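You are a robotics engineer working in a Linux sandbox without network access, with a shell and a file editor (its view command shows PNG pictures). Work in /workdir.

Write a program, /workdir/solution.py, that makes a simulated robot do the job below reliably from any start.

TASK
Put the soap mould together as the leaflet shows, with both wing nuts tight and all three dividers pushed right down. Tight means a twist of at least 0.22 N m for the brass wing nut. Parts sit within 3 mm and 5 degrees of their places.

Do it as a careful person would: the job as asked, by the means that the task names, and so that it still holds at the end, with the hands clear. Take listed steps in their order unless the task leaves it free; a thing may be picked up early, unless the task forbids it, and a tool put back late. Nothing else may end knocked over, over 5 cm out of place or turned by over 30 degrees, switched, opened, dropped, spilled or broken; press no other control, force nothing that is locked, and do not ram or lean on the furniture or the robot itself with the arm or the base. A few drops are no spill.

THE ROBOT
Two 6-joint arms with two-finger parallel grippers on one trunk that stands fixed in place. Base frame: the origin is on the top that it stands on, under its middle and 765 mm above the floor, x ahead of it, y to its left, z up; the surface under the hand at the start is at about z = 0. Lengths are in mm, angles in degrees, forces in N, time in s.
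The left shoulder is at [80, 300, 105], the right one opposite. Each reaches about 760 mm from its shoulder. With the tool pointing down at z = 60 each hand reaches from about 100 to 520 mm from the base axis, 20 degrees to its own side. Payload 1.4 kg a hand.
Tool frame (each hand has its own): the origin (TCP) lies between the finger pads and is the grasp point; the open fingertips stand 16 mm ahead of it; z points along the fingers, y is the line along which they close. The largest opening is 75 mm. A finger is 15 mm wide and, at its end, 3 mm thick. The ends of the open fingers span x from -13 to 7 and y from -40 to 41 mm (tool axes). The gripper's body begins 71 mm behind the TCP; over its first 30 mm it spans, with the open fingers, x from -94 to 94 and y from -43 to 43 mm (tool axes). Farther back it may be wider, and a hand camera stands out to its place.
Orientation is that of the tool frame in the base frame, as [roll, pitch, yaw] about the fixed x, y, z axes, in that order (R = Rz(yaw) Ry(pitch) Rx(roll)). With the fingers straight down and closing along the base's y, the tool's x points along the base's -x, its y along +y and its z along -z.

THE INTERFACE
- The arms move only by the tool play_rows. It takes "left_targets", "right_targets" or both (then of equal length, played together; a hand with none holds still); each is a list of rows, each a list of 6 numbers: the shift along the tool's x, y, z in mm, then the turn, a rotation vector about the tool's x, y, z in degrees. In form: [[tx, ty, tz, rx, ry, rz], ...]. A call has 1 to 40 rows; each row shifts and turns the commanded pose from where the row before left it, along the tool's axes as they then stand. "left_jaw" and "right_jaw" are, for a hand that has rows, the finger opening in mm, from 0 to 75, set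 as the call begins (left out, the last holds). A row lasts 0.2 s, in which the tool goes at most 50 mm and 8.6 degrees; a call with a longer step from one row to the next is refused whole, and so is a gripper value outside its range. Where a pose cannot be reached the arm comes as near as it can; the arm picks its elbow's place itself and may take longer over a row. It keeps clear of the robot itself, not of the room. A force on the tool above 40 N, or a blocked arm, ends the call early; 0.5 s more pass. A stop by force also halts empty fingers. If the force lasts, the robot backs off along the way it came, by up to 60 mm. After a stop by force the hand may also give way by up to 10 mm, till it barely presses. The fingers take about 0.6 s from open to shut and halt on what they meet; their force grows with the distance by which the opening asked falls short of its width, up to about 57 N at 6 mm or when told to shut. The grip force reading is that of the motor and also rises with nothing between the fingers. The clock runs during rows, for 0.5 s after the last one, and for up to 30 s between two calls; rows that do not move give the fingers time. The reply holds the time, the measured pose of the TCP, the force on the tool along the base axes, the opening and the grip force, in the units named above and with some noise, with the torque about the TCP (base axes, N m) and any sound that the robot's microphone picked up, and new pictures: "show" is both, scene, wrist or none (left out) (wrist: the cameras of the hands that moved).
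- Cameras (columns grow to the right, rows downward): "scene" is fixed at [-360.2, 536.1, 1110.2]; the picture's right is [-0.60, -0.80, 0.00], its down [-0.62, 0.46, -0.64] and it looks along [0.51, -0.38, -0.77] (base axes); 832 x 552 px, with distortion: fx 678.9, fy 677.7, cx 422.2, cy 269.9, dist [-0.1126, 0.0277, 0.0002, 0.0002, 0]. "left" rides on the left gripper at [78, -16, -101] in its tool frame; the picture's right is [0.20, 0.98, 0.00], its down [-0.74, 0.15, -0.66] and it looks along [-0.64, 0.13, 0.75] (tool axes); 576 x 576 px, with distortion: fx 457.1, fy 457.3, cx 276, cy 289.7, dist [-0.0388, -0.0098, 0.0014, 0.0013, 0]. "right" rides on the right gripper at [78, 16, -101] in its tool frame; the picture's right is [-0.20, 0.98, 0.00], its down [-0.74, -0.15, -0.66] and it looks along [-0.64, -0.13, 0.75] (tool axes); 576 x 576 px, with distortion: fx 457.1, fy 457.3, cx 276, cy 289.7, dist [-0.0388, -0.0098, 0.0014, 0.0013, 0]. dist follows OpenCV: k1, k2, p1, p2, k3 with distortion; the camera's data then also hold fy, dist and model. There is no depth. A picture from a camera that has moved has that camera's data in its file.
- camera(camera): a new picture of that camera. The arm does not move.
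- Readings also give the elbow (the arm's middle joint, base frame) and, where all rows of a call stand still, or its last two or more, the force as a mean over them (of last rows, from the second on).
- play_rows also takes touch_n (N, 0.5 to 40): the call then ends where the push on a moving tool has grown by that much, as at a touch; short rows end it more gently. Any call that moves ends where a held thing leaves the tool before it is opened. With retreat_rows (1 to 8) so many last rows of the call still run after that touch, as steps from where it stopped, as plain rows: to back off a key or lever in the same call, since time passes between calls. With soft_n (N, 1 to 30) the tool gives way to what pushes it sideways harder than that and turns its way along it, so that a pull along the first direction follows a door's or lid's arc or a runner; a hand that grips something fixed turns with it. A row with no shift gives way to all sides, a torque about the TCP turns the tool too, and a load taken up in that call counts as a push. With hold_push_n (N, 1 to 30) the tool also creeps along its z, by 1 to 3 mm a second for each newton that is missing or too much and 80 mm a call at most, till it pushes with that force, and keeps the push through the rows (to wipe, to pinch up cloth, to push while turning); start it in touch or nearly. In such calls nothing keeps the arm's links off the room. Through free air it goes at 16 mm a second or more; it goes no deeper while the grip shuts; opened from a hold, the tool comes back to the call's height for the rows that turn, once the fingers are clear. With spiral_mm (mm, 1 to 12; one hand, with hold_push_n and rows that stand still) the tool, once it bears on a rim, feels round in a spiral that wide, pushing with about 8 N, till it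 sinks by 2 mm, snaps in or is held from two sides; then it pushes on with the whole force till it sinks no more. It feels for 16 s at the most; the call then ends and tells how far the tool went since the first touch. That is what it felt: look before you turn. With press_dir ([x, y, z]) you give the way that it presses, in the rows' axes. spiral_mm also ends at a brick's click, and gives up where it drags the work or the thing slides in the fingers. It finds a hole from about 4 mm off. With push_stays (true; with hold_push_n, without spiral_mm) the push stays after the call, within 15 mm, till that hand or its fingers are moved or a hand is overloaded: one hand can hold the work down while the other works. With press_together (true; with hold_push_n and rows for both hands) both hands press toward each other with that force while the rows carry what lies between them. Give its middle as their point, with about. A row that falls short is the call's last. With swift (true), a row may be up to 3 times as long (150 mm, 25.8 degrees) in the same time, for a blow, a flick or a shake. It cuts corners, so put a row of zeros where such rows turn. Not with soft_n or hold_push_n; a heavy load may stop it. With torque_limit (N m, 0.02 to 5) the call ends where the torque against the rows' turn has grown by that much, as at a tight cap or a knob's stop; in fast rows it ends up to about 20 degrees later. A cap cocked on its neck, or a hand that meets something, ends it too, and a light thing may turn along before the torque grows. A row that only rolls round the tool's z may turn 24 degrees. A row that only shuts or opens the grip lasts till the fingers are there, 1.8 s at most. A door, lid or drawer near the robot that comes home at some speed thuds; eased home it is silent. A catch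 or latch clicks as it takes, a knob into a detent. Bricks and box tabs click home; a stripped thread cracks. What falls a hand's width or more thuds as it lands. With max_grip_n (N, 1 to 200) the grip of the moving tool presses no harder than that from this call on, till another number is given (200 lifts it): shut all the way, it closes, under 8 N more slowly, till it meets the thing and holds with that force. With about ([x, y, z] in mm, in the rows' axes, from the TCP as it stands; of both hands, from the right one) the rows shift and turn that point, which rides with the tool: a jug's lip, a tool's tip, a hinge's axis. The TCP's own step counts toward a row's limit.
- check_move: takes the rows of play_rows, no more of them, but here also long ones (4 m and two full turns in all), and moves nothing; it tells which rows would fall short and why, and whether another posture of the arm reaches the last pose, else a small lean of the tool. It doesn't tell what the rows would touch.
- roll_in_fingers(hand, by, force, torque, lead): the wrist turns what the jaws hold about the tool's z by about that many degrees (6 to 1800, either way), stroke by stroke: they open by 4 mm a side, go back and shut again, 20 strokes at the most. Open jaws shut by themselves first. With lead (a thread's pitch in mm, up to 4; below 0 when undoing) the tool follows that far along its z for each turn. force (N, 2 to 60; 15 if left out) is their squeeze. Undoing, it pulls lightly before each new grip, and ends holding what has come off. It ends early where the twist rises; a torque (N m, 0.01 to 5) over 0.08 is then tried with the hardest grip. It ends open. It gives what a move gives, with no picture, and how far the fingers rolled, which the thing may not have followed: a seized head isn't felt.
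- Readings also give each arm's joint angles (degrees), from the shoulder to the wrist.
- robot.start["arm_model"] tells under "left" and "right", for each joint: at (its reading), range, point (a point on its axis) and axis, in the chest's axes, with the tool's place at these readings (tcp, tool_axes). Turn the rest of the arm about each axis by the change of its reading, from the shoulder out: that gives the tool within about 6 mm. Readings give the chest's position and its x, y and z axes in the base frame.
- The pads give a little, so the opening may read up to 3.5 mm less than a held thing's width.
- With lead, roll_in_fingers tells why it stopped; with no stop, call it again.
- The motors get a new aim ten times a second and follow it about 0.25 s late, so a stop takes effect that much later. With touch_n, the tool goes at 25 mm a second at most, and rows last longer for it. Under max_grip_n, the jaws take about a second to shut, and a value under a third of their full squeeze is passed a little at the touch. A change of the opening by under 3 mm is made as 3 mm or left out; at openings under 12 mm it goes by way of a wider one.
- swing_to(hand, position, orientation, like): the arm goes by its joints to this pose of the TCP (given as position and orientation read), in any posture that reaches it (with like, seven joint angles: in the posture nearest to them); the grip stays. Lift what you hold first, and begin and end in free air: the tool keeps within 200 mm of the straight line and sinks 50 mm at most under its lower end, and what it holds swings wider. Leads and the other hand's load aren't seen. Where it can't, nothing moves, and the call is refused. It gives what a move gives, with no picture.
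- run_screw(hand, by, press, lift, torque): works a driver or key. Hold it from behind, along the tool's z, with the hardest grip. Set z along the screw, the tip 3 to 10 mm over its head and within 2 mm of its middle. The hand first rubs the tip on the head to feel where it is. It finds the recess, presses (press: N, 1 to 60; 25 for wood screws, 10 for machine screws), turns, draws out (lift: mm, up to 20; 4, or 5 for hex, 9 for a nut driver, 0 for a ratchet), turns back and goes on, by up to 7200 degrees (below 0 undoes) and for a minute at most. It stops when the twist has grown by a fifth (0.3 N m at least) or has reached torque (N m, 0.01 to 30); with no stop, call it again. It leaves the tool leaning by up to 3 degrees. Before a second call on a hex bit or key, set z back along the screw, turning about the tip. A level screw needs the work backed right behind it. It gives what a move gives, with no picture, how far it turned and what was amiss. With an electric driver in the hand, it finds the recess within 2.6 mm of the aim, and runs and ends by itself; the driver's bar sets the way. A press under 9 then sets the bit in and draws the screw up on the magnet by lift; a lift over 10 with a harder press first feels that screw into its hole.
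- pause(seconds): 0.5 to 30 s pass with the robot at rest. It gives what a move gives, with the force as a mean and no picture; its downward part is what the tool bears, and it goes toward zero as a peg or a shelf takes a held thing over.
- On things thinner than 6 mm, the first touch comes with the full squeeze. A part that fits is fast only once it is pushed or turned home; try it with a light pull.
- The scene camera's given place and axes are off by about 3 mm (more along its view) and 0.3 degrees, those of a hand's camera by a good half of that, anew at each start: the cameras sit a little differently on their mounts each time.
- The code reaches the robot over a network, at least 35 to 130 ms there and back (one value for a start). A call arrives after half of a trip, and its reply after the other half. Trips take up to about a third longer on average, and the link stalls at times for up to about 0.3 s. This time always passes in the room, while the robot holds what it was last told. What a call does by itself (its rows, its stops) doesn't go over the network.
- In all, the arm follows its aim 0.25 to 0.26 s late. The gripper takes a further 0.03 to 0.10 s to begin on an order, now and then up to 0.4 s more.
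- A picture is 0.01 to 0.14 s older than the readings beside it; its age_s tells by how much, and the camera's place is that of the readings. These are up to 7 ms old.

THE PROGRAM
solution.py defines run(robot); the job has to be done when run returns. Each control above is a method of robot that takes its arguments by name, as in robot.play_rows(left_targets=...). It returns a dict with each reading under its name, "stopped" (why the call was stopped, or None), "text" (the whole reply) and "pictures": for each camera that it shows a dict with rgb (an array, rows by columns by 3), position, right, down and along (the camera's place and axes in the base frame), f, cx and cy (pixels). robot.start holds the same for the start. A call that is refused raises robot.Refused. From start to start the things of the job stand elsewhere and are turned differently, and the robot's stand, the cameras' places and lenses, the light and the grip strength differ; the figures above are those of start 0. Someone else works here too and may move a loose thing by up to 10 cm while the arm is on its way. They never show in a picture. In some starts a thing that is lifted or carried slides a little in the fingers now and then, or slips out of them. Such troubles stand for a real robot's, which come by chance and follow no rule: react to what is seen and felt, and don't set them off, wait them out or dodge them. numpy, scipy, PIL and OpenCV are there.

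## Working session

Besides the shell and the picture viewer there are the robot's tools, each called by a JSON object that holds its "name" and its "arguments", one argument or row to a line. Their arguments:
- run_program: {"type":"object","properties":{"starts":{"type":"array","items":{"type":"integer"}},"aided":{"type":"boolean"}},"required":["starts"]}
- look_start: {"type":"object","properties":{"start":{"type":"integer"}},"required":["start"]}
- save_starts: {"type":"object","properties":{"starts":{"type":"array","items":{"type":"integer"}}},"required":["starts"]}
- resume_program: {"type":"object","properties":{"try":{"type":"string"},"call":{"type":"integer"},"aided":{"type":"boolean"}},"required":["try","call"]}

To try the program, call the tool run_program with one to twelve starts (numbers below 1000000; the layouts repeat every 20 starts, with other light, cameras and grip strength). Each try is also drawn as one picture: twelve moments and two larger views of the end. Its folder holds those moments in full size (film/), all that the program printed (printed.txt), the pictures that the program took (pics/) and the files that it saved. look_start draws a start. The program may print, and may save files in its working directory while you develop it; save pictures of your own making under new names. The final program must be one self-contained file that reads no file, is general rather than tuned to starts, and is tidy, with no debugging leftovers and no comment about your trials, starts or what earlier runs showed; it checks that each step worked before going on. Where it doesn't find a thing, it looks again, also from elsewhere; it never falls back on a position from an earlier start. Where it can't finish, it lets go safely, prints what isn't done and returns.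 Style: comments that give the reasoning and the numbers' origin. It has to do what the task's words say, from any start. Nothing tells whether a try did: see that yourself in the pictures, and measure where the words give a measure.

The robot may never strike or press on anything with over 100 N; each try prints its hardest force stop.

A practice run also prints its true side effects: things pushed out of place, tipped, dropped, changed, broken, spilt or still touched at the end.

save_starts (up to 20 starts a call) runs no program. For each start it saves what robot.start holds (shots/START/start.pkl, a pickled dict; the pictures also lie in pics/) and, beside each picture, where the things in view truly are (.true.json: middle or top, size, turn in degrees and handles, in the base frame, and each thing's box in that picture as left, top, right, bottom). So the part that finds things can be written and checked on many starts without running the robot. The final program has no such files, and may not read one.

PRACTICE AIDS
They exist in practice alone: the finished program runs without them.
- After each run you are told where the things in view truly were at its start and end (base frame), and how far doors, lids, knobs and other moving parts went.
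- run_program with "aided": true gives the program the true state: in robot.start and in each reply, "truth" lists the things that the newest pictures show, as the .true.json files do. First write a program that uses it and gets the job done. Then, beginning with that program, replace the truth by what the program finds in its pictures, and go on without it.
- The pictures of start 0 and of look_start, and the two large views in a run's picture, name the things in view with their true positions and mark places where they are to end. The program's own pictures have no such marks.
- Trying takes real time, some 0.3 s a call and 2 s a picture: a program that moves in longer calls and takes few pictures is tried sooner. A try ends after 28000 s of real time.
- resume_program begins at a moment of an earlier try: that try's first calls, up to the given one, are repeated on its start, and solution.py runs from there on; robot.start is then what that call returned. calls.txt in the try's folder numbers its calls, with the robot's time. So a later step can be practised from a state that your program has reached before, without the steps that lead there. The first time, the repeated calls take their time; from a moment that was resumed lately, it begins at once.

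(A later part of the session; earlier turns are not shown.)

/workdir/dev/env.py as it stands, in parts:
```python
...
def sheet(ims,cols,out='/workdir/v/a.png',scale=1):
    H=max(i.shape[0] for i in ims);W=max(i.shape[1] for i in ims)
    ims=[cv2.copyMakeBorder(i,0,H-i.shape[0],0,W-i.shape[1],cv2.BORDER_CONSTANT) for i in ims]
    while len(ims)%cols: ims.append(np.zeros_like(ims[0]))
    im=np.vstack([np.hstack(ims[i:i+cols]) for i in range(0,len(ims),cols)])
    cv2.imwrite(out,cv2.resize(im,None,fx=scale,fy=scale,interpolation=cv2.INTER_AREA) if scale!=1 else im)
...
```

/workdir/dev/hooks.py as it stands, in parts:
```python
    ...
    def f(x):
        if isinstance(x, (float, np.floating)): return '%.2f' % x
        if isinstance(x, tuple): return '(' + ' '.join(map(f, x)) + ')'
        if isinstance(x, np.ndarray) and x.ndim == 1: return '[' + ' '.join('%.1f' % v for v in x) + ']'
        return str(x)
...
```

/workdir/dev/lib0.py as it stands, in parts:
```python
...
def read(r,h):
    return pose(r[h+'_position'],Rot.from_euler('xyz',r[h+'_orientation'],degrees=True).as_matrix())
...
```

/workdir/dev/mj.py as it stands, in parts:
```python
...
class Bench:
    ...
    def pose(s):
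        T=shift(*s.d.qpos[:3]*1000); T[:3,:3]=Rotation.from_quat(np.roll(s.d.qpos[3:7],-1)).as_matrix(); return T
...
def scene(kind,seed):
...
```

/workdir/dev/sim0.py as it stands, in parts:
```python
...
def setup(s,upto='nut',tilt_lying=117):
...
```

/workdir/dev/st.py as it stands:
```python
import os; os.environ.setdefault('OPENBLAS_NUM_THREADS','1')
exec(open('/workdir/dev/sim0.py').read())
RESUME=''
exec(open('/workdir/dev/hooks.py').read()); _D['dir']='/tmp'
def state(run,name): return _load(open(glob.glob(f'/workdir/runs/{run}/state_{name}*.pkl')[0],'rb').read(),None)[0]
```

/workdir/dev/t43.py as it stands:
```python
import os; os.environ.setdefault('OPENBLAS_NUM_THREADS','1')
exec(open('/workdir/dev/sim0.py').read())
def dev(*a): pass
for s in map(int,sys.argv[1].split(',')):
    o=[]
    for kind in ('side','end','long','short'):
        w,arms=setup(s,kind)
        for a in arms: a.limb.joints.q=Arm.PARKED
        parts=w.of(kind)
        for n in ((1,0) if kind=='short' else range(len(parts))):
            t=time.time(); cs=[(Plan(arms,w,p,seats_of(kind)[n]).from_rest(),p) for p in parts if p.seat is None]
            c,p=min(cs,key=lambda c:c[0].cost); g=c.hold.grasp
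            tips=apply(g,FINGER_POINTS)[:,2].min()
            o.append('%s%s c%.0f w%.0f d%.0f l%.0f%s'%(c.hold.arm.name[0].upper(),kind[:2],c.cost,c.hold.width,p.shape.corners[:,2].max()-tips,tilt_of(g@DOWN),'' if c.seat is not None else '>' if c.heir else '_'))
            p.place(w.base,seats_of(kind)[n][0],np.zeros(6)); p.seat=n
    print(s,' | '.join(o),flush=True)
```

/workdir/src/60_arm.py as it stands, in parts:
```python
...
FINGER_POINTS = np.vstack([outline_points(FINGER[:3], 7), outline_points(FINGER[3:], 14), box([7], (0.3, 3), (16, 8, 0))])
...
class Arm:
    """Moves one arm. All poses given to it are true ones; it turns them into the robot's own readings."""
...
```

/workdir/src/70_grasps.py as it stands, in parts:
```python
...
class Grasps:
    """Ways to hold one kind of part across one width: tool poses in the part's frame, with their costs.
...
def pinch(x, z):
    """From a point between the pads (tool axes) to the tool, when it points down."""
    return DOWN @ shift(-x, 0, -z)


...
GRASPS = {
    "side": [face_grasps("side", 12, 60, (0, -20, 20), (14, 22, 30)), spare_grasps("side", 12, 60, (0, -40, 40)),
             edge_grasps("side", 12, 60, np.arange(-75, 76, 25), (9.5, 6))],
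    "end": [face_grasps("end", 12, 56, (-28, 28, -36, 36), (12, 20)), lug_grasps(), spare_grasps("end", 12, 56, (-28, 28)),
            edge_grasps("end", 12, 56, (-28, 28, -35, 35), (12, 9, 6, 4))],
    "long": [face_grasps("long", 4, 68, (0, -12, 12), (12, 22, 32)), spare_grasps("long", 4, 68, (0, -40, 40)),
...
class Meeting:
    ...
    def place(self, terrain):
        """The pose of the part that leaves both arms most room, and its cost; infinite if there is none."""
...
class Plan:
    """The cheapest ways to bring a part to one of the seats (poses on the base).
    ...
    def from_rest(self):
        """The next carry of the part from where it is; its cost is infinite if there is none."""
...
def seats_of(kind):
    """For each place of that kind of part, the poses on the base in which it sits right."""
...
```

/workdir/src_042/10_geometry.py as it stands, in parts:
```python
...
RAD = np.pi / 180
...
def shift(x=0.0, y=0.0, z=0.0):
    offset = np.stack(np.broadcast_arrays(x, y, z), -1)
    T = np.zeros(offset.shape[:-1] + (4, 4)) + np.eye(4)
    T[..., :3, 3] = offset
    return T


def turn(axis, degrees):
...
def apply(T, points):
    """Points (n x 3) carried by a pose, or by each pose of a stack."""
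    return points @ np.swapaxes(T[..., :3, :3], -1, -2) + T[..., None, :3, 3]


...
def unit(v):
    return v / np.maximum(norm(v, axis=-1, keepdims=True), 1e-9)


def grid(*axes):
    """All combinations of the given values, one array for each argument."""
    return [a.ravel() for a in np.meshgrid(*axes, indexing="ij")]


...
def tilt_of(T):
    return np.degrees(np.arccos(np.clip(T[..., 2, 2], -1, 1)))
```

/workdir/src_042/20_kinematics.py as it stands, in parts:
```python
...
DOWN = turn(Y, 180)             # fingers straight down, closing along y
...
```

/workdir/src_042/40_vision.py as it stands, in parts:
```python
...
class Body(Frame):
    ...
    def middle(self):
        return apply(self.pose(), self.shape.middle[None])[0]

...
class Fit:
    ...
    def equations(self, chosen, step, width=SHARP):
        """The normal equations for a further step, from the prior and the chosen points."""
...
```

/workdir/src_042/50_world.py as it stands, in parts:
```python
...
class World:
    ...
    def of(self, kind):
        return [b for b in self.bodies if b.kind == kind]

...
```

```bash
cd /workdir && cat dev/sim0.py dev/mj.py dev/t55.py; (python3 dev/t43.py 0,1,2,3,4,5,6,7,8,9 > /tmp/a.txt & python3 dev/t43.py 10,11,12,13,14,15,16,17,18,19 > /tmp/b.txt; wait; cat /tmp/a.txt /tmp/b.txt)
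```

```text
exec(open('/workdir/dev/env.py').read())
def setup(s,upto='nut',tilt_lying=117):
    start=pickle.load(open(f'/workdir/shots/{s}/start.pkl','rb'));w=World(start);tr=truth(s)
    for b in w.bodies[:4]:
        t=[t for t in tr if t['name']==NAMES[b.kind]][0];b.place(None,shift(*t['centre'][:2])@turn(Z,t['yaw']+(90 if 'board' in b.kind else 180)),np.zeros(6))
    for b,t in zip(w.of('nut'),[t for t in tr if 'nut' in t['name']]*2):
        lay(w,b,t['centre'][:2],t['yaw'],tilt_lying if t['tilt']>60 else 0)
    for b in w.bodies: b.known=True
    arms=[Arm(None,w,n) for n in('left','right')];arms[0].other,arms[1].other=arms[1],arms[0]
    for kind in('side','end','nut','long','short'):
        if kind==upto: break
        for part,seats in zip(w.of(kind),seats_of(kind)): part.place(w.base,seats[0],np.zeros(6));part.seat=0
    return w,arms
def lay(w,b,xy,yaw,tilt):
    T=shift(*xy)@turn(Z,yaw)@turn(X,tilt)@shift(*-b.shape.middle)
    P=apply(T,b.shape.corners);b.place(None,shift(z=(Terrain(w.bodies[:3]).under(P)-P[:,2]).max())@T,np.zeros(6))
def topview(w):
    h=Terrain(w.known()).heights[260:860,200:1320]
    return cv2.applyColorMap(np.uint8(np.sqrt(h.clip(0,100))*25),cv2.COLORMAP_VIRIDIS)[::-1,::-1].copy()
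# offline bench built from my own shapes: drops and pushes
import os; os.environ.setdefault('OPENBLAS_NUM_THREADS','1')
exec(open('/workdir/dev/sim0.py').read())
import mujoco
def _q(T): return np.roll(Rotation.from_matrix(T[:3,:3]).as_quat(),1)
class Bench:
    def __init__(s,w,part,opening=10,mu=.5):
        A=[];n=[0]
        def geom(p,extra=''):
            n[0]+=1; A.append('<mesh name="m%d" vertex="%s"/>'%(n[0],' '.join('%.5f'%v for v in p.ravel()/1000))); return '<geom type="mesh" mesh="m%d" %s/>'%(n[0],extra)
        st=''.join(geom(apply(b.pose(),p)) for b in w.bodies if b is not part for p in b.shape.pieces)+''.join(geom(p*(1,1,.4)) for p in FOOT_PLATES)+geom(MAST[0])
        pa=''.join(geom(p,'density="%d"'%(8000 if part.kind=='nut' else 700)) for p in part.shape.pieces)
        fs=''.join('<body mocap="true" pos="0 0 1">%s</body>'%''.join(geom(p*(1,k,1),'friction="1"') for p in FINGER) for k in(-1,1))
        s.m=mujoco.MjModel.from_xml_string('<mujoco><option timestep="0.001" cone="elliptic"/><default><geom friction="%g" solref="0.004 0.7"/></default><asset>%s</asset><worldbody><geom type="plane" size="2 2 .1"/>%s<body><freejoint/>%s</body>%s</worldbody></mujoco>'%(mu,''.join(A),st,pa,fs))
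        s.d=mujoco.MjData(s.m); s.opening=opening
    def put(s,T,v=np.zeros(6)): s.d.qpos[:3]=T[:3,3]/1000; s.d.qpos[3:7]=_q(T); s.d.qvel[:6]=v
    def pose(s):
        T=shift(*s.d.qpos[:3]*1000); T[:3,:3]=Rotation.from_quat(np.roll(s.d.qpos[3:7],-1)).as_matrix(); return T
    def settle(s):
        mujoco.mj_step(s.m,s.d,900)
        for _ in range(8): s.d.qvel[:]*=.3; mujoco.mj_step(s.m,s.d,60)
        return s.pose()
    def hand(s,T,opening=None):
        for i,k in enumerate((-1,1)): s.d.mocap_pos[i]=(T@shift(0,k*(opening or s.opening)/2))[:3,3]/1000; s.d.mocap_quat[i]=_q(T)
    def slide(s,a,b):
        for T in between(a,b,np.linspace(0,1,int(apart(a,b)[0]*3)+2)): s.hand(T); mujoco.mj_step(s.m,s.d,8)
    def push(s,first,way):
        last=shift(*way)@first; s.slide(shift(z=40)@first,first); s.slide(first,last); s.slide(last,shift(z=50)@last); s.hand(shift(z=1000)); return s.settle()
def scene(kind,seed):
    r=np.random.default_rng(seed); w,arms=setup(seed%20,kind)
    for a in arms: a.limb.joints.q=Arm.PARKED
    parts=w.of(kind); order=(1,0) if kind=='short' else range(len(parts)); k=r.integers(len(parts))
    if k: parts[0].place(w.base,seats_of(kind)[order[0]][0],np.zeros(6)); parts[0].seat=order[0]
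    part,n=parts[k],order[k]; goals=w.base.pose()@seats_of(kind)[n]; A=part.pose(); B=goals[np.argmin(apart(goals,A)[1])]
    if kind=='end' and k and r.random()<.7:
        M=shift(130,r.uniform(-60,100))@turn(Z,r.uniform(40,100)); A,B=(A,M) if r.random()<.6 else (M,B)
    T=between(A,B,np.clip(r.uniform(-.15,1.1),0,1))@to_pose(np.r_[r.normal(0,3,3),r.normal(0,8,3)])
    P=apply(T,part.shape.points); t=arms[0].terrain(without=part); T=shift(z=(t.under(P,8)-P[:,2]).max()+r.uniform(8,50))@T
    b=Bench(w,part,mu=r.uniform(.4,.9)); b.put(T,np.r_[r.normal(0,.08,3),r.normal(0,2,3)]); part.place(None,b.settle(),np.zeros(6))
    return w,arms,part,n,b,r
def recover(kind,seed,log):
    w,arms,part,n,b,r=scene(kind,seed); job=Job.__new__(Job); job.world,job.arms=w,arms; job.presses=collections.Counter()
    for other in w.of(kind):
        if other is not part and other.seat is None: other.seat=9
    for _ in range(7):
        m=part.middle(); log.append('(%.0f,%.0f,%.0f t%.0f)'%(*m,tilt_of(part.pose())))
        if job.note_seat(part): return True
        plan,carry=job.choose(kind,n)
        if plan.part is not part: return True
        if carry.cost>Plan.PUSH:
            arm,first,way=plan.push(r)
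            if arm: part.place(None,b.push(first,way),np.zeros(6)); log.append('push'); continue
        log.append('c%.0f w%.0f'%(carry.cost,carry.hold.width)); return np.isfinite(carry.cost)
    return False
if __name__=='__main__' and sys.argv[0].endswith('mj.py'):
    kind=sys.argv[1]; seeds=eval(sys.argv[2]); ok=0; t=time.time()
    for s in seeds:
        log=[]; good=recover(kind,s,log); ok+=good; print(s,'ok' if good else 'FAIL',*log,flush=True)
    print('TOTAL',kind,ok,len(seeds),'%.0fs'%(time.time()-t))
exec(open('/workdir/dev/st.py').read())
for run,n in (('042_start76','195'),('042_start65','375')):
    job=state(run,n); w=job.world
    for a in job.arms: a.refused=a.refused[:0]
    plan,carry=job.choose('end',1); part=plan.part; hold=carry.hold; arm=hold.arm
    print(run,carry.cost,arm.name,hold.width,to_vector(hold.grasp), part.middle(), tilt_of(part.pose()), w.sinking(part))
    if not np.isfinite(carry.cost): continue
    grasp=part.pose()@hold.grasp; way=unit(UP-grasp[2,1]*grasp[:3,1]); print('way',way)
    for d in (40,50,60,70,80):
        T=shift(*(d*way))@grasp; q=arm.limb.solve(T); t=arm.terrain()
        print(d,q.round(),arm.crowding(q,t,hold.opening),arm.own_gap(q,hold.opening),arm.link_gap(q,t),t.hits(apply(T,hand_points(arm.side,hold.opening)),5),plan.terrain.hits(apply(T,hand_points(arm.side,hold.opening)),5))
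0 Lsi c0 w12 d39 l5 | Lsi c0 w12 d38 l0 | Ren c2 w30 d22 l5 | Ren c4 w30 d23 l25 | Llo c0 w4 d41 l5 | Rsh c4 w4 d25 l20 | Rsh c2 w4 d24 l15
1 Lsi c0 w12 d39 l5 | Lsi c0 w12 d38 l0 | Ren c2 w30 d22 l5 | Ren c10 w30 d23 l35 | Llo c0 w4 d41 l5 | Rsh c6 w4 d26 l30 | Rsh c3 w4 d25 l20
2 Lsi c0 w12 d38 l0 | Lsi c0 w12 d38 l0 | Ren c2 w30 d22 l5 | Ren c9 w30 d23 l35 | Llo c0 w4 d41 l5 | Rsh c6 w4 d26 l30 | Rsh c4 w4 d25 l20
3 Lsi c0 w12 d38 l0 | Lsi c0 w12 d38 l0 | Ren c2 w30 d22 l5 | Ren c4 w30 d22 l20 | Llo c0 w4 d41 l5 | Rsh c5 w4 d25 l20 | Rsh c4 w4 d24 l10
4 Lsi c0 w12 d39 l5 | Lsi c0 w12 d38 l0 | Ren c2 w30 d22 l5 | Ren c5 w30 d23 l25 | Llo c0 w4 d41 l5 | Rsh c5 w4 d25 l25 | Rsh c4 w4 d24 l10
5 Lsi c0 w12 d39 l10 | Lsi c0 w12 d38 l0 | Ren c2 w30 d22 l5 | Ren c4 w30 d23 l25 | Llo c0 w4 d41 l10 | Rsh c4 w4 d24 l10 | Rsh c3 w4 d24 l15
6 Lsi c0 w12 d38 l0 | Lsi c0 w12 d38 l5 | Ren c2 w30 d22 l5 | Ren c16 w12 d29 l5_ | Llo c0 w4 d40 l0 | Rsh c6 w4 d26 l30 | Rsh c5 w4 d24 l10
7 Lsi c0 w12 d38 l0 | Lsi c0 w12 d38 l0 | Ren c2 w30 d22 l5 | Ren c14 w30 d21 l0_ | Llo c0 w4 d41 l5 | Rsh c7 w4 d26 l35 | Rsh c3 w4 d24 l10
8 Lsi c0 w12 d38 l0 | Lsi c0 w12 d38 l0 | Ren c2 w30 d22 l5 | Ren c5 w30 d23 l30 | Llo c0 w4 d41 l5 | Rsh c5 w4 d25 l25 | Rsh c3 w4 d24 l15
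9 Lsi c0 w12 d38 l0 | Lsi c0 w12 d38 l0 | Ren c2 w30 d22 l5 | Ren c15 w30 d21 l0_ | Llo c0 w4 d40 l0 | Rsh c37 w4 d21 l40> | Rsh c7 w4 d24 l15
10 Lsi c0 w12 d38 l0 | Lsi c0 w12 d38 l0 | Ren c2 w30 d22 l5 | Ren c14 w30 d21 l0_ | Llo c0 w4 d41 l5 | Rsh c6 w4 d26 l30 | Rsh c4 w4 d25 l20
11 Lsi c0 w12 d38 l0 | Lsi c0 w12 d38 l0 | Ren c2 w30 d22 l5 | Ren c14 w30 d21 l0_ | Llo c0 w4 d41 l5 | Rsh c13 w4 d26 l40 | Rsh c5 w4 d24 l10
12 Lsi c0 w12 d38 l0 | Lsi c0 w12 d38 l0 | Ren c2 w30 d22 l5 | Ren c14 w30 d21 l0_ | Llo c0 w4 d41 l5 | Rsh c6 w4 d26 l30 | Rsh c7 w4 d25 l20
13 Lsi c0 w12 d38 l0 | Lsi c0 w12 d38 l0 | Ren c2 w30 d22 l5 | Ren c15 w30 d22 l5_ | Llo c0 w4 d40 l0 | Rsh c35 w4 d21 l40> | Rsh c8 w4 d24 l15
14 Lsi c0 w12 d38 l0 | Lsi c0 w12 d38 l0 | Ren c2 w30 d22 l5 | Ren c14 w30 d21 l0_ | Llo c0 w4 d40 l0 | Lsh cinf w4 d13 l40 | Rsh c6 w4 d26 l30
15 Lsi c0 w12 d38 l0 | Lsi c0 w12 d38 l0 | Ren c2 w30 d22 l5 | Ren c14 w30 d21 l0_ | Llo c0 w4 d40 l0 | Rsh c48 w4 d23 l0> | Rsh c6 w4 d26 l30
16 Lsi c0 w12 d38 l0 | Lsi c0 w12 d38 l0 | Ren c2 w30 d22 l5 | Ren c15 w30 d22 l5_ | Llo c0 w4 d40 l0 | Rsh c9 w4 d26 l35 | Rsh c4 w4 d24 l10
17 Lsi c0 w12 d39 l5 | Lsi c0 w12 d38 l0 | Ren c2 w30 d22 l5 | Ren c4 w30 d23 l25 | Llo c0 w4 d41 l5 | Rsh c4 w4 d25 l20 | Rsh c2 w4 d24 l15
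18 Lsi c0 w12 d38 l0 | Lsi c0 w12 d38 l0 | Ren c2 w30 d22 l5 | Ren c14 w30 d21 l0_ | Llo c0 w4 d41 l5 | Rsh c15 w4 d26 l40 | Rsh c6 w4 d24 l10
19 Lsi c0 w12 d38 l0 | Lsi c0 w12 d38 l0 | Ren c2 w30 d22 l5 | Ren c14 w30 d21 l0_ | Llo c0 w4 d40 l0 | Rsh c12 w4 d26 l40 | Rsh c5 w4 d24 l10
```

```bash
cd /workdir && cat src/30_shapes.py; grep -h -B12 "end slipped" runs/04[12]_*/log.txt | grep -E "carry|gripped|slipped|held|gauge" | cut -c1-200
```

```text
# ----------------------------------------------------------------------------
# Shapes, as unions of convex pieces. The sizes are measured on the parts by
# fitting their edges in close pictures. Each part's frame has z = 0 at its
# foot, x along its length and y across it.
# ----------------------------------------------------------------------------

def box(xs, ys, zs):
    return np.array(list(itertools.product(xs, ys, zs)), float)


def both(half, middle=0.0):
    return middle - half, middle + half


def circle(x, y, z, radius, count=20):
    a = np.linspace(0, 2 * np.pi, count + 1)
    return np.c_[x + radius * np.cos(a), y + radius * np.sin(a), z + 0 * a]


def rod(x, y, radius, zs, count=20):
    return np.vstack([circle(x, y, z, radius, count)[:-1] for z in zs])


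def comb(length, thickness, height, slots, width, span):
    """A plate with slots of that width, which reach over span in z."""
    ys = both(thickness / 2)
    xs = [-length / 2] + [x for s in slots for x in both(width / 2, s)] + [length / 2]
    spine = (0, span[0]) if span[0] > 0 else (span[1], height)
    return [box(both(length / 2), ys, spine)] + [box(xs[i:i + 2], ys, span) for i in range(0, len(xs), 2)]


def hull_edges(hull):
    """(from, to, normal, normal) for the edges of a convex hull, without its faces' diagonals."""
    for i, neighbours in enumerate(hull.neighbors):
        for j in neighbours[neighbours > i]:
            m, n = hull.equations[[i, j], :3]
            if m @ n < 0.9999:
                a, b = np.intersect1d(hull.simplices[i], hull.simplices[j])
                yield hull.points[a], hull.points[b], m, n


COLOURS = ("wood", "felt", "blue", "white", "brass")


class Shape:
    """Convex pieces, with points along the edges that a picture can show.

    marks are lines that lie on a face, like the rim of a hole: (points, normal).
    """

    def __init__(self, pieces, marks=(), step=3.0, colour="wood"):
        self.pieces = pieces
        self.corners = np.vstack(pieces)
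        self.middle = (self.corners.min(0) + self.corners.max(0)) / 2
        self.radius = norm(self.corners - self.middle, axis=1).max()
        hulls = [ConvexHull(p) for p in pieces]
        faces = [np.unique(h.equations.round(5), axis=0) for h in hulls]
        self.planes = np.vstack(faces)
        self.first_plane = np.cumsum([0] + [len(f) for f in faces[:-1]])
        edges = [e for h in hulls for e in hull_edges(h)]
        edges += [(a, b, n, n) for line, n in marks for a, b in zip(line, line[1:])]
        a, b, m, n = np.array(edges, float).transpose(1, 0, 2)
        counts = np.ceil(norm(b - a, axis=1) / step).astype(int)
        edge = np.repeat(np.arange(len(a)), counts)
        along = np.concatenate([(np.arange(c) + 0.5) / c for c in counts])
        points = a[edge] + along[:, None] * (b - a)[edge]
        m, n = m[edge], n[edge]
        # An edge is real where an odd number of the four quarters round it is
        # solid; with an even number it is a seam in a face, or buried.
        solid = sum(self.depth(points + 0.03 * d) > 0 for d in (m - n, n - m, m + n))
        cosine = (m * n).sum(1)
        keep = (solid % 2 == 0) | (cosine > 0.9999)
        self.points, self.edge = points[keep], edge[keep]
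        self.tangents = unit(b - a)[self.edge]
        self.normals = np.stack([m, n], 1)[keep]
        # Facets under 35 degrees apart stand for a round surface.
        self.rounded = ((cosine > 0.82) & (cosine < 0.9999))[keep]
        self.spacing = (norm(b - a, axis=1) / counts)[self.edge]
        self.skin = self.scatter(hulls, 400 if self.radius > 150 else 160)
        self.colours = np.full(len(self.skin), COLOURS.index(colour))

    def scatter(self, hulls, count):
        """Points strewn evenly over the surface, at which a picture should have the shape's colour."""
        random = np.random.default_rng(0)
        triangles = np.concatenate([h.points[h.simplices] for h in hulls])
        normals = np.concatenate([h.equations[:, :3] for h in hulls])
        areas = norm(np.cross(triangles[:, 1] - triangles[:, 0], triangles[:, 2] - triangles[:, 0]), axis=1)
        i = random.choice(len(areas), 4 * count, p=areas / areas.sum())
        points = np.einsum("nj,njk->nk", random.dirichlet((1, 1, 1), len(i)), triangles[i])
        return points[self.depth(points + 0.1 * normals[i]) < 0][:count]

    def depth(self, points):
        """How far inside the shape the points lie (negative: outside)."""
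        heights = points @ self.planes[:, :3].T + self.planes[:, 3]
        return -np.maximum.reduceat(heights, self.first_plane, -1).min(-1)

    def hides(self, eye, points, slack=0.25):
        """Which points the shape hides from the eye; slack spares those on its surface."""
        slope = (points - eye) @ self.planes[:, :3].T
        slope[slope == 0] = 1e-9
        t = -(self.planes[:, :3] @ eye + self.planes[:, 3] + slack) / slope
        enter = np.maximum.reduceat(np.where(slope < 0, t, 0), self.first_plane, 1)
        leave = np.minimum.reduceat(np.where(slope > 0, t, 1), self.first_plane, 1)
        return (np.maximum(enter, 0) < np.minimum(leave, 1)).any(1)

    def turned_over(self, axis):
        """Half a turn about its middle."""
        return shift(*self.middle) @ turn(axis, 180) @ shift(*-self.middle)

    def facing(self, eye):
        """The edge points that can show from there; round surfaces show only their outline."""
        front = np.einsum("nfk,nk->nf", self.normals, eye - self.points) > 0
        return np.flatnonzero(np.where(self.rounded, front[:, 0] != front[:, 1], front.any(1)))


UP = (0.0, 0.0, 1.0)
BASE_TOP, GROOVE_FLOOR, GROOVE_Y = 20.0, 16.0, 51.2
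STUD_X, STUD_TOP = 122.3, 92.0
NOTCH_X, SLOT_X = 99.2, 31.1
WALL_TOP = 76.0                 # of the sides and ends, once in the mould
BOARD_TOP = 8.0
WING_TIP = (22.7, 15.7)         # radius and height of a wing's outermost point
NUT_BITES, PITCH = 7.3, 1.25    # a nut slides down the stud to that far over the lug; the thread is M8
NUT_LYING = 117.0               # the tilt at which a nut rests on its boss and both wings


def base_shape():
    """It is 280 x 170, but its rounded edges show 0.4 mm further in."""
    length, width = 139.6, 84.6
    groove, upper = both(6.35, GROOVE_Y), (GROOVE_FLOOR, BASE_TOP)
    pieces = [box(both(length), both(width), (0.5, GROOVE_FLOOR)), box(both(length), both(groove[0]), upper)]
    for s in (-1, 1):
        pieces += [box(both(length), (s * groove[1], s * width), upper), rod(s * STUD_X, 0, 3.9, (BASE_TOP, STUD_TOP - 1))]
        pieces += [box((t * 120.9, t * length), (s * groove[0], s * groove[1]), upper) for t in (-1, 1)]
    return Shape(pieces)


def end_shape():
    """The lug lies toward -y, the two ribs toward +y."""
    lug = box(both(14.75), (-37, -6), (44, 56))
    ribs = [box((s * 2.45, s * 7.45), (6, 10), (0, 54)) for s in (-1, 1)]
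    plate = comb(150, 12, 56, both(GROOVE_Y), 12.8, (0, 29))
    return Shape(plate + [lug] + ribs, [(circle(0, NOTCH_X - STUD_X, 56, 4.7, 12), UP)])


def nut_shape():
    """z is the thread's axis and the wings lie along x."""
    wing = ((7.9, 4), (19.5, 8.5), WING_TIP, (20, 22.5), (12, 21.8), (7.9, 13))
    wings = [np.array([(s * r, y, z) for r, z in wing for y in both(2.25)]) for s in (-1, 1)]
    bore = [(circle(0, 0, 11, 4.3, 12), UP), (circle(0, 0, 0, 4.3, 12), (0, 0, -1))]
    return Shape([rod(0, 0, 8.8, (0, 11))] + wings, bore, step=1.5, colour="brass")


def board_shape(racks):
    """A felt board with racks, each two rails: (x, y, length, gap)."""
    rails = [box(both(length / 2, x), (y + s * gap / 2, y + s * (gap / 2 + 6.2)), (BOARD_TOP, 23))
             for x, y, length, gap in racks for s in (-1, 1)]
    felt = np.array([(132.2 * x, 102.2 * y, BOARD_TOP) for x, y in ((1, 1), (-1, 1), (-1, -1), (1, -1), (1, 1))])
    shape = Shape([box(both(140), both(110), (0, BOARD_TOP))] + rails, [(felt, UP)])
    shape.colours[(np.abs(shape.skin) < felt[0] + 0.01).all(1)] = COLOURS.index("felt")
    return shape


def leaflet_shape():
    """A panel that leans back; it is cut into strips so that a map of heights shows the slope."""
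    zs = np.linspace(0, 265, 12)
    return Shape([np.array([(x, y, z) for z in pair for x in both(210) for y in both(2, 94 - 0.575 * z)])
                  for pair in zip(zs, zs[1:])], step=8.0, colour="white")


# Where the parts stand on their boards.
LEFT_RACKS = {"side": [(0, 0), (0, 70)], "long": [(0, -70)]}
RIGHT_RACKS = {"end": [(40, 75), (40, 5)], "short": [(-60, -78), (65, -78)]}

SHAPES = {
    "base": base_shape(),
    "side": Shape(comb(240, 12, 60, both(NOTCH_X), 13, (32, 60))),
    "end": end_shape(),
    "long": Shape(comb(185, 4, 68, both(SLOT_X), 4.7, (34, 68)), colour="white"),
    "short": Shape(comb(88.5, 4, 68, [0], 4.8, (0, 34)), colour="blue"),
    "nut": nut_shape(),
    "left board": board_shape([(x, y, 140, 12.3) for x, y in LEFT_RACKS["side"]]
                              + [(x, y, 120, 4.3) for x, y in LEFT_RACKS["long"]]),
    "right board": board_shape([(x + d, y, 15.6, 12.7) for x, y in RIGHT_RACKS["end"] for d in both(28.2)]
                               + [(x, y, 70, 4.5) for x, y in RIGHT_RACKS["short"]]),
    "leaflet": leaflet_shape(),
}

# The tilts about its length at which a part can come to rest: standing, lying, and leaning on something.
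# The other things only stand.
RESTS = {"side": [(0, 180), (90,), (45, 70, 110, 135)],
         "end": [(0, 180), (55, -90), (-50, 90, -130)],
         "long": [(0,), (90,), (30, 60, 120, 150)],
         "short": [(0,), (90,), (30, 60, 120, 150)],
         "nut": [(0, 180), (65, 90, NUT_LYING)]}

# The robot's own outline. A finger (that on +y, its pad at y = 0) has at each
# z its back x, the y of its inner face and the y of its outer face.
FINGER_FRONT = 4.4
FINGER_TIP = 17.0
FINGER_PROFILE = ((FINGER_TIP, -6, 0.3, 1.8), (15, -9, 0.3, 3.5), (1, -21.4, 0.4, 6.2), (-9, -30.6, 1.1, 8),
                  (-19, -39.7, 1.7, 12), (-34, -53.6, 2.7, 18.4), (-50, -70, 3, 24), (-71, -94, 3, 29))
FINGER = [np.array([(x, y, z) for z, back, *ys in pair for x in (back, FINGER_FRONT) for y in ys])
          for pair in zip(FINGER_PROFILE, FINGER_PROFILE[1:])]
PALM = [box((-94, 8), both(45), (-92, -66)), rod(-44, 0, 31, (-200, -92), 8)]
MAST = [rod(0, 0, 45, (0, 100), 12), np.vstack([circle(0, 0, 75, 26), circle(-162, 0, 545, 26)]),
        box((-190, -65), both(55), (540, 715))]
FOOT_PLATES = [box(both(36, 60), both(104, 300 * side), (0, 20)) for side in (-1, 1)]


def hand_pieces(opening):
    return [(p + (0, opening / 2, 0)) * (1, s, 1) for p in FINGER for s in (-1, 1)] + PALM


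def camera_pieces(side):
    """The camera's case behind its lens, and the bracket that carries it."""
    return [box((65, 105), both(22, -16 * side), (-132, -88)), box((-15, 70), both(18), (-135, -112))]


def arm_balls(frames):
    """Centres and radii of balls that cover the arm from its foot to the wrist, whose motor stands out."""
    def point(link, *xyz):
        return apply(frames[link], np.array([xyz], float))[..., 0, :]

    links = ((point(0, 0, 0, 0), point(1, 0, 0, 0), 3, 48), (point(1, 0, 0, 0), point(2, 0, 0, 0), 8, 42),
             (point(2, FOREARM[0], 0, 0), point(3, 0, 0, 0), 8, 38), (point(3, 0, 0, 0), point(4, 0, 0, 0), 2, 45),
             (point(3, -66, 0, 70), point(4, 0, 0, 0), 1, 46))
    centres = [a + (b - a) * t for a, b, count, _ in links for t in np.linspace(0, 1, count)]
    return np.stack(centres, -2), np.array([r for _, _, count, r in links for _ in range(count)], float)
175 183s carry end right 14.10 False [0.0 -18.0 52.0 127.3 127.3 -0.0] [160.0 60.0 0.0 0.0 0.0 60.0]
185 197s gripped [0.3 -0.9 0.3 -0.1 0.1 0.1] 29.10 tilt 0.21 sink -0.16 0.44
186 199s STOPPED stopped in row 5 (right hand): the held thing left the tool; the commanded pose is now the measured one
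186 199s TROUBLE the end slipped from the fingers
161 168s carry end right 3.64 True [0.0 -16.9 50.9 113.4 113.4 -25.1] [328.8 98.0 19.8 -0.1 -0.1 172.4]
173 181s gripped [0.5 0.3 0.1 0.2 0.0 -0.1] 29.10 tilt 25.21 sink 0.10 1.80
181 195s STOPPED stopped in row 33 (right hand): the held thing left the tool; the commanded pose is now the measured one
181 195s TROUBLE the end slipped from the fingers
129 129s carry end right 1.61 True [-0.0 -30.3 51.8 -124.7 124.7 5.4] [316.3 -31.1 19.9 -0.0 0.1 4.0]
141 142s gripped [-0.1 1.0 0.6 -0.2 0.0 0.0] 28.50 tilt 5.04 sink 0.06 1.11
143 144s held 0.02 True False [0.1 -31.4 51.1 -124.8 124.7 5.5] [316.3 -31.1 19.9 -0.0 0.1 4.0]
148 147s STOPPED stopped in row 4 (right hand): the held thing left the tool; the commanded pose is now the measured one
148 147s TROUBLE the end slipped from the fingers
156 165s carry end right 14.17 False [0.0 -18.0 52.0 127.3 127.3 -0.0] [130.0 80.0 0.0 0.0 0.0 60.0]
167 179s gripped [0.4 -0.5 -0.4 -0.0 -0.1 -0.1] 29.10 tilt 0.31 sink -0.06 1.68
169 180s held 13.17 False False [0.0 -18.4 52.5 127.2 127.3 -0.4] [130.0 80.0 0.0 0.0 0.0 60.0]
177 187s STOPPED stopped in row 7 (right hand): the held thing left the tool; the commanded pose is now the measured one
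177 187s TROUBLE the end slipped from the fingers
```

```bash
cd /workdir && for r in 030 031 032 033 034 035 036 038 039 040 041 042; do n=$(ls -d runs/${r}_* 2>/dev/null | wc -l); echo "$r n=$n: $(grep -h -E 'TROUBLE' runs/${r}_*/log.txt 2>/dev/null | grep -E 'slipped|slid|twisted' | sed -E 's/^[0-9]+ [0-9]+s TROUBLE the //' | sort | uniq -c | tr -s ' ' | tr '\n' ';')"; done; grep -H "gauge" runs/04[12]_*/log.txt | cut -c1-140 | head -60
```

```text
030 n=1: 
031 n=1: 
032 n=1: 
033 n=1: 
034 n=8:  2 end slipped from the fingers;
035 n=1: 
036 n=10:  2 end slipped from the fingers; 1 end twisted in the fingers; 4 long slipped from the fingers; 1 nut has slid in the fingers; 3 short slipped from the fingers; 7 side slipped from the fingers;
038 n=1: 
039 n=0: 
040 n=12:  1 end slipped from the fingers;
041 n=12: 
042 n=12:  4 end slipped from the fingers; 1 end twisted in the fingers; 1 nut has slid in the fingers; 1 nut slipped from the fingers;
runs/041_start41/log.txt:293 326s   gauge True [-0.1 -0.5 0.7 -4.7 0.1 -0.0]
runs/041_start69/log.txt:230 264s   gauge True [-0.0 2.2 0.2 8.7 0.2 -0.0]
runs/041_start71/log.txt:314 352s   gauge False [-0.0 0.0 -0.5 -0.1 0.0 -0.0]
runs/041_start73/log.txt:398 543s   gauge True [-0.0 1.2 -0.4 6.1 -0.1 -0.0]
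runs/041_start74/log.txt:494 800s   gauge False [-0.2 -0.5 -2.3 -0.2 -2.1 -0.1]
runs/041_start74/log.txt:501 808s   gauge True [6.6 0.3 -22.1 0.2 -6.0 -0.2]
runs/041_start75/log.txt:495 805s   gauge True [0.9 0.1 0.1 0.1 -0.6 -0.0]
runs/042_start60/log.txt:135 151s   gauge True [0.0 0.0 -0.0 0.1 -0.0 -0.1]
runs/042_start60/log.txt:334 434s   gauge True [0.2 -0.0 0.1 -0.0 -0.4 -0.1]
runs/042_start60/log.txt:471 717s   gauge False [-0.3 0.1 -0.1 -0.0 -0.6 -0.1]
runs/042_start60/log.txt:476 723s   gauge True [-1.4 -0.0 -1.2 -0.2 7.4 0.2]
runs/042_start60/log.txt:478 725s   gauge False [0.1 -0.2 1.0 0.0 0.6 0.2]
runs/042_start64/log.txt:571 874s   gauge True [-0.2 -0.4 0.7 -0.1 0.7 0.4]
runs/042_start64/log.txt:575 880s   gauge True [1.1 -0.2 -0.4 -0.2 -0.1 0.0]
runs/042_start64/log.txt:579 886s   gauge False [0.0 -0.0 0.0 0.0 -0.0 0.0]
runs/042_start67/log.txt:64 62s   gauge True [0.8 -0.4 -24.0 -0.4 -0.1 -0.1]
runs/042_start70/log.txt:103 101s   gauge True [-1.5 0.2 -15.4 0.1 1.5 -0.0]
runs/042_start70/log.txt:457 618s   gauge False [0.0 -0.0 0.0 0.0 -0.0 -0.0]
runs/042_start70/log.txt:516 692s   gauge True [-1.2 -0.1 -1.0 0.2 6.9 -0.1]
runs/042_start76/log.txt:56 61s   gauge True [-1.3 0.3 -35.6 0.3 -0.4 0.0]
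```

```bash
cd /workdir && cat dev/ed.py dev/env.py dev/st.py; cat > dev/t56.py <<'E'
import os; os.environ.setdefault('OPENBLAS_NUM_THREADS','1')
exec(open('/workdir/dev/sim0.py').read())
def dev(*a): pass
y, ahead, flip, lean = grid((-20, -28), (9, 3, -3, -9), (90, 270), np.r_[-120:-59:15, -45:46:5, 60:121:15])
poses = shift(0, y, 49) @ turn(Z, flip) @ turn(Y, lean) @ pinch(-2, ahead)
GRASPS['end'][1]=Grasps(29.5, poses, 0.4 + ahead / 5 + np.minimum((lean / 20) ** 2, 5) + (y < -25) * 0.5, "end")
for s in map(int,sys.argv[1].split(',')):
    o=[]
    for kind in ('end',):
        w,arms=setup(s,kind)
        for a in arms: a.limb.joints.q=Arm.PARKED
        parts=w.of(kind)
        for n in range(len(parts)):
            t=time.time(); cs=[(Plan(arms,w,p,seats_of(kind)[n]).from_rest(),p) for p in parts if p.seat is None]
            c,p=min(cs,key=lambda c:c[0].cost); g=c.hold.grasp
            tips=apply(g,FINGER_POINTS)[:,2].min()
            o.append('%s%s c%.1f w%.0f d%.0f l%.0f y%.0f%s'%(c.hold.arm.name[0].upper(),kind[:2],c.cost,c.hold.width,p.shape.corners[:,2].max()-tips,tilt_of(g@DOWN),g[1,3],'' if c.seat is not None else '>' if c.heir else '_'))
            p.place(w.base,seats_of(kind)[n][0],np.zeros(6)); p.seat=n
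    print(s,' | '.join(o),flush=True)
E
python3 dev/t56.py 0,1,2,3,4,5,6,7,8,9 & python3 dev/t56.py 10,11,12,13,14,15,16,17,18,19 > /tmp/b.txt; wait; cat /tmp/b.txt; python3 dev/t55.py
```

```text
def sub(p,a,b):
    p='/workdir/src/'+[f for f in __import__('os').listdir('/workdir/src') if f.startswith(str(p))][0]
    s=open(p).read(); assert s.count(a)==1,(p,a,s.count(a)); open(p,'w').write(s.replace(a,b))
def cut(p,a,z,b):
    "replace from a up to (not including) z; z=None: to the end"
    p='/workdir/src/'+[f for f in __import__('os').listdir('/workdir/src') if f.startswith(str(p))][0]
    s=open(p).read(); assert s.count(a)==1,(p,a,s.count(a)); i=s.index(a); j=len(s) if z is None else s.index(z,i+1); open(p,'w').write(s[:i]+b+s[j:])
import sys,pickle,json,glob,time,os
for _f in sorted(glob.glob('/workdir/src/[1-8]*.py')): exec(compile(open(_f).read(),_f,'exec'))
def dev(*a): pass
def checkpoint(*a,**k): pass
np.set_printoptions(precision=2,suppress=True,linewidth=200)
def overlay(w,view,z=1.,bodies=None,mask=True):
    im=view.rgb[...,::-1].copy()
    if mask:
        m=np.isfinite(view.blocked).astype(np.uint8); im[(m-cv2.erode(m,np.ones((3,3))))>0]=(255,255,0)
    im=cv2.resize(im,None,fx=z,fy=z,interpolation=cv2.INTER_CUBIC)
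    c=Contour(view,view.camera.pose(),bodies or w.known(),w.known()); a=agreement(*view.match(c.pixels,c.bins),1.5)
    for u,k in zip((c.pixels+.5)*z-.5,a): cv2.circle(im,tuple(np.round(u*16).astype(int)),13,(255,0,255) if k<.4 else (0,255,0),-1,cv2.LINE_AA,4)
    return im
def sheet(ims,cols,out='/workdir/v/a.png',scale=1):
    H=max(i.shape[0] for i in ims);W=max(i.shape[1] for i in ims)
    ims=[cv2.copyMakeBorder(i,0,H-i.shape[0],0,W-i.shape[1],cv2.BORDER_CONSTANT) for i in ims]
    while len(ims)%cols: ims.append(np.zeros_like(ims[0]))
    im=np.vstack([np.hstack(ims[i:i+cols]) for i in range(0,len(ims),cols)])
    cv2.imwrite(out,cv2.resize(im,None,fx=scale,fy=scale,interpolation=cv2.INTER_AREA) if scale!=1 else im)
NAMES={'base':'soap mould base','left board':'left soap mould parts board','right board':'right soap mould parts board','leaflet':'soap mould leaflet','side':'soap mould side','end':'soap mould end','long':'long soap divider','short':'short soap divider','nut':'brass wing nut'}
def truth(s): return json.load(open(f'/workdir/shots/{s%20}/pics/000_scene.true.json'))['things']
import os; os.environ.setdefault('OPENBLAS_NUM_THREADS','1')
exec(open('/workdir/dev/sim0.py').read())
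RESUME=''
exec(open('/workdir/dev/hooks.py').read()); _D['dir']='/tmp'
def state(run,name): return _load(open(glob.glob(f'/workdir/runs/{run}/state_{name}*.pkl')[0],'rb').read(),None)[0]
0 Ren c1.6 w30 d22 l5 y-30 | Ren c0.3 w30 d34 l20 y-21
1 Ren c1.6 w30 d22 l5 y-30 | Ren c6.6 w30 d33 l35 y-24
2 Ren c1.6 w30 d22 l5 y-30 | Ren c6.2 w30 d33 l35 y-24
3 Ren c1.6 w30 d22 l5 y-30 | Ren c0.4 w30 d34 l20 y-21
4 Ren c1.6 w30 d22 l5 y-30 | Ren c2.4 w30 d33 l30 y-23
5 Ren c1.6 w30 d22 l5 y-30 | Ren c0.3 w30 d34 l20 y-21
6 Ren c1.6 w30 d22 l5 y-30 | Ren c12.6 w30 d33 l0 y-18_
7 Ren c1.6 w30 d22 l5 y-30 | Ren c9.2 w30 d33 l0 y-18_
8 Ren c1.6 w30 d22 l5 y-30 | Ren c2.6 w30 d33 l30 y-23
9 Len c0.3 w30 d34 l20 y-21 | Ren c12.5 w30 d33 l0 y-18_
10 Ren c1.8 w30 d22 l5 y-30 | Ren c10.3 w30 d33 l35 y-24
11 Ren c1.6 w30 d22 l5 y-30 | Ren c9.2 w30 d33 l0 y-18_
12 Ren c1.6 w30 d22 l5 y-30 | Ren c9.2 w30 d33 l0 y-18_
13 Len c-0.9 w30 d34 l10 y-20 | Len c13.1 w30 d33 l30 y-23_
14 Len c0.3 w30 d34 l20 y-21 | Ren c9.2 w30 d33 l0 y-18_
15 Len c1.2 w30 d33 l25 y-22 | Ren c9.2 w30 d33 l0 y-18_
16 Len c1.2 w30 d33 l25 y-22 | Ren c12.1 w30 d34 l20 y-29_
17 Ren c1.6 w30 d22 l5 y-30 | Ren c1.2 w30 d33 l25 y-22
18 Ren c1.6 w30 d22 l5 y-30 | Ren c9.2 w30 d33 l0 y-18_
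19 Ren c1.6 w30 d22 l5 y-30 | Ren c9.2 w30 d33 l0 y-18_
042_start76 18.627735514636978 right 12 [ 33.22   0.    44.79   0.   175.     0.  ] [ 397.89 -210.55   20.41] 60.157424785337426 1.6111206204563118
way [-0.13 -0.85  0.51]
40 [-12.  46.  77.  80.  33. -21.] 2 25.7119132922395 70.08690165725157 True False
50 [-13.  47.  75.  83.  33. -23.] 2 23.414120124859323 73.46824127110727 True True
60 [-14.  47.  74.  86.  34. -25.] 2 21.070411610595073 76.92489356090712 True True
70 [-16.  47.  72.  89.  34. -27.] 2 18.681855253212106 80.45760150314386 True True
80 [-17.  48.  70.  91.  35. -28.] 2 16.248209501642265 84.06631284899669 True True
042_start65 inf left 12 [-35.32   0.    49.61   0.   140.     0.  ] [236.47 100.71  19.24] 32.34103748687202 2.145821922555797
```

```bash
cd /workdir && (python3 dev/mj.py side "range(0,50)" > /tmp/mj_side.txt; python3 dev/mj.py nut "range(0,50)" > /tmp/mj_nut.txt) & (cd /workdir; python3 dev/mj.py long "range(0,40)" > /tmp/mj_long.txt;  python3 dev/mj.py short "range(0,50)" > /tmp/mj_short.txt); wait; grep -hE "FAIL|TOTAL" /tmp/mj_*.txt | cut -c1-200
```

```text
2 FAIL (330,218,39 t29) cinf w4
8 FAIL (339,229,18 t68) cinf w4
10 FAIL (319,60,51 t91) cinf w4
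18 FAIL (444,115,2 t90) push (444,115,2 t90) push (444,115,2 t90) push (444,115,2 t90) push (444,115,2 t90) push (444,115,2 t90) push (444,115,2 t90) push
20 FAIL (324,207,22 t65) push (342,205,21 t68) cinf w4
25 FAIL (406,142,18 t77) cinf w4
30 FAIL (353,230,19 t74) cinf w4
31 FAIL (283,86,72 t55) cinf w4
32 FAIL (361,222,18 t77) cinf w4
TOTAL long 31 40 38s
5 FAIL (313,50,31 t0) push (316,76,31 t0) cinf w45
8 FAIL (314,206,9 t90) push (297,205,9 t90) cinf w45
13 FAIL (231,200,29 t90) cinf w45
15 FAIL (285,172,31 t0) cinf w45
18 FAIL (277,109,30 t85) cinf w45
20 FAIL (290,-64,28 t120) cinf w45
23 FAIL (247,-127,12 t67) push (222,-129,12 t70) push (248,-124,11 t0) cinf w45
29 FAIL (212,-9,80 t17) cinf w45
33 FAIL (261,56,31 t0) cinf w45
45 FAIL (284,-69,28 t120) cinf w45
49 FAIL (207,-24,28 t120) cinf w45
TOTAL nut 39 50 195s
4 FAIL (333,-131,18 t78) cinf w4
5 FAIL (302,-118,105 t79) cinf w4
11 FAIL (290,-86,38 t31) cinf w4
32 FAIL (343,-87,37 t25) cinf w4
33 FAIL (288,-24,29 t54) cinf w4
44 FAIL (364,-305,20 t75) push (274,-292,18 t76) push (304,-293,18 t76) push (278,-291,18 t76) push (308,-294,18 t76) push (282,-288,18 t77) push (293,-287,18 t104) push
TOTAL short 44 50 67s
6 FAIL (263,244,22 t75) cinf w12
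9 FAIL (291,353,24 t108) push (259,353,24 t108) push (227,354,23 t108) cinf w12
20 FAIL (284,187,18 t65) push (316,184,18 t66) cinf w12
29 FAIL (228,279,17 t67) cinf w12
30 FAIL (354,219,27 t65) push (355,225,24 t70) push (355,231,22 t74) push (355,239,21 t77) push (386,244,20 t78) cinf w12
32 FAIL (285,219,73 t28) cinf w12
38 FAIL (360,314,35 t40) cinf w12
TOTAL side 43 50 81s
```

```bash
cd /workdir && cat > dev/mjv.py <<'E'
import sys; ARG=sys.argv[1:]
exec(open('/workdir/dev/mj.py').read())
def draw(w,part,az=200,el=50,S=330,k=1.25):
    a,e=az*RAD,el*RAD; d=np.array([np.cos(a)*np.cos(e),np.sin(a)*np.cos(e),np.sin(e)]); r=unit(np.cross([0,0,1],d)); u=np.cross(d,r)
    m=part.middle(); px=(np.stack(np.meshgrid(np.arange(S),np.arange(S)),-1).reshape(-1,2)-S/2)/k
    O=m+px[:,:1]*r-px[:,1:]*u; best=-O[:,2]/d[2]; col=np.full((S*S,3),90.)
    for b in w.bodies[:3]+w.bodies[4:]:
        for p in b.shape.pieces:
            P=apply(b.pose(),p); q=np.c_[(P-m)@r,-(P-m)@u]; I=np.flatnonzero(((px>=q.min(0))&(px<=q.max(0))).all(1))
            if not len(I): continue
            E=np.unique(ConvexHull(P).equations.round(5),axis=0); s=E[:,:3]@d+1e-9; t=-(O[I]@E[:,:3].T+E[:,3])/s
            hi=np.where(s>0,t,1e9); f=hi.argmin(1); hi=hi.min(1); lo=np.where(s<0,t,-1e9).max(1); ok=(hi>lo)&(hi>best[I])
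            best[I[ok]]=hi[ok]; col[I[ok]]=np.outer(.6+.4*E[f[ok],:3]@unit(np.array([.3,.6,.8])),(60,80,255) if b is part else (220,220,200))
    return col.reshape(S,S,3).astype(np.uint8)
ims=[]
for a in ARG:
    kind,seeds=a.split(':')
    for s in eval('['+seeds+']'):
        w,arms,part,n,b,r=scene(kind,s); im=draw(w,part,k=2.5 if kind=='nut' else 1.25); cv2.putText(im,'%s %d'%(kind,s),(4,16),0,.55,(0,255,255),1); ims.append(im)
sheet(ims,5)
E
python3 dev/mjv.py long:2,8,10,18,20,25,30,31 side:6,9,20,29,30,32,38 short:4,5,11,32,33
```

```text
(no output)
```

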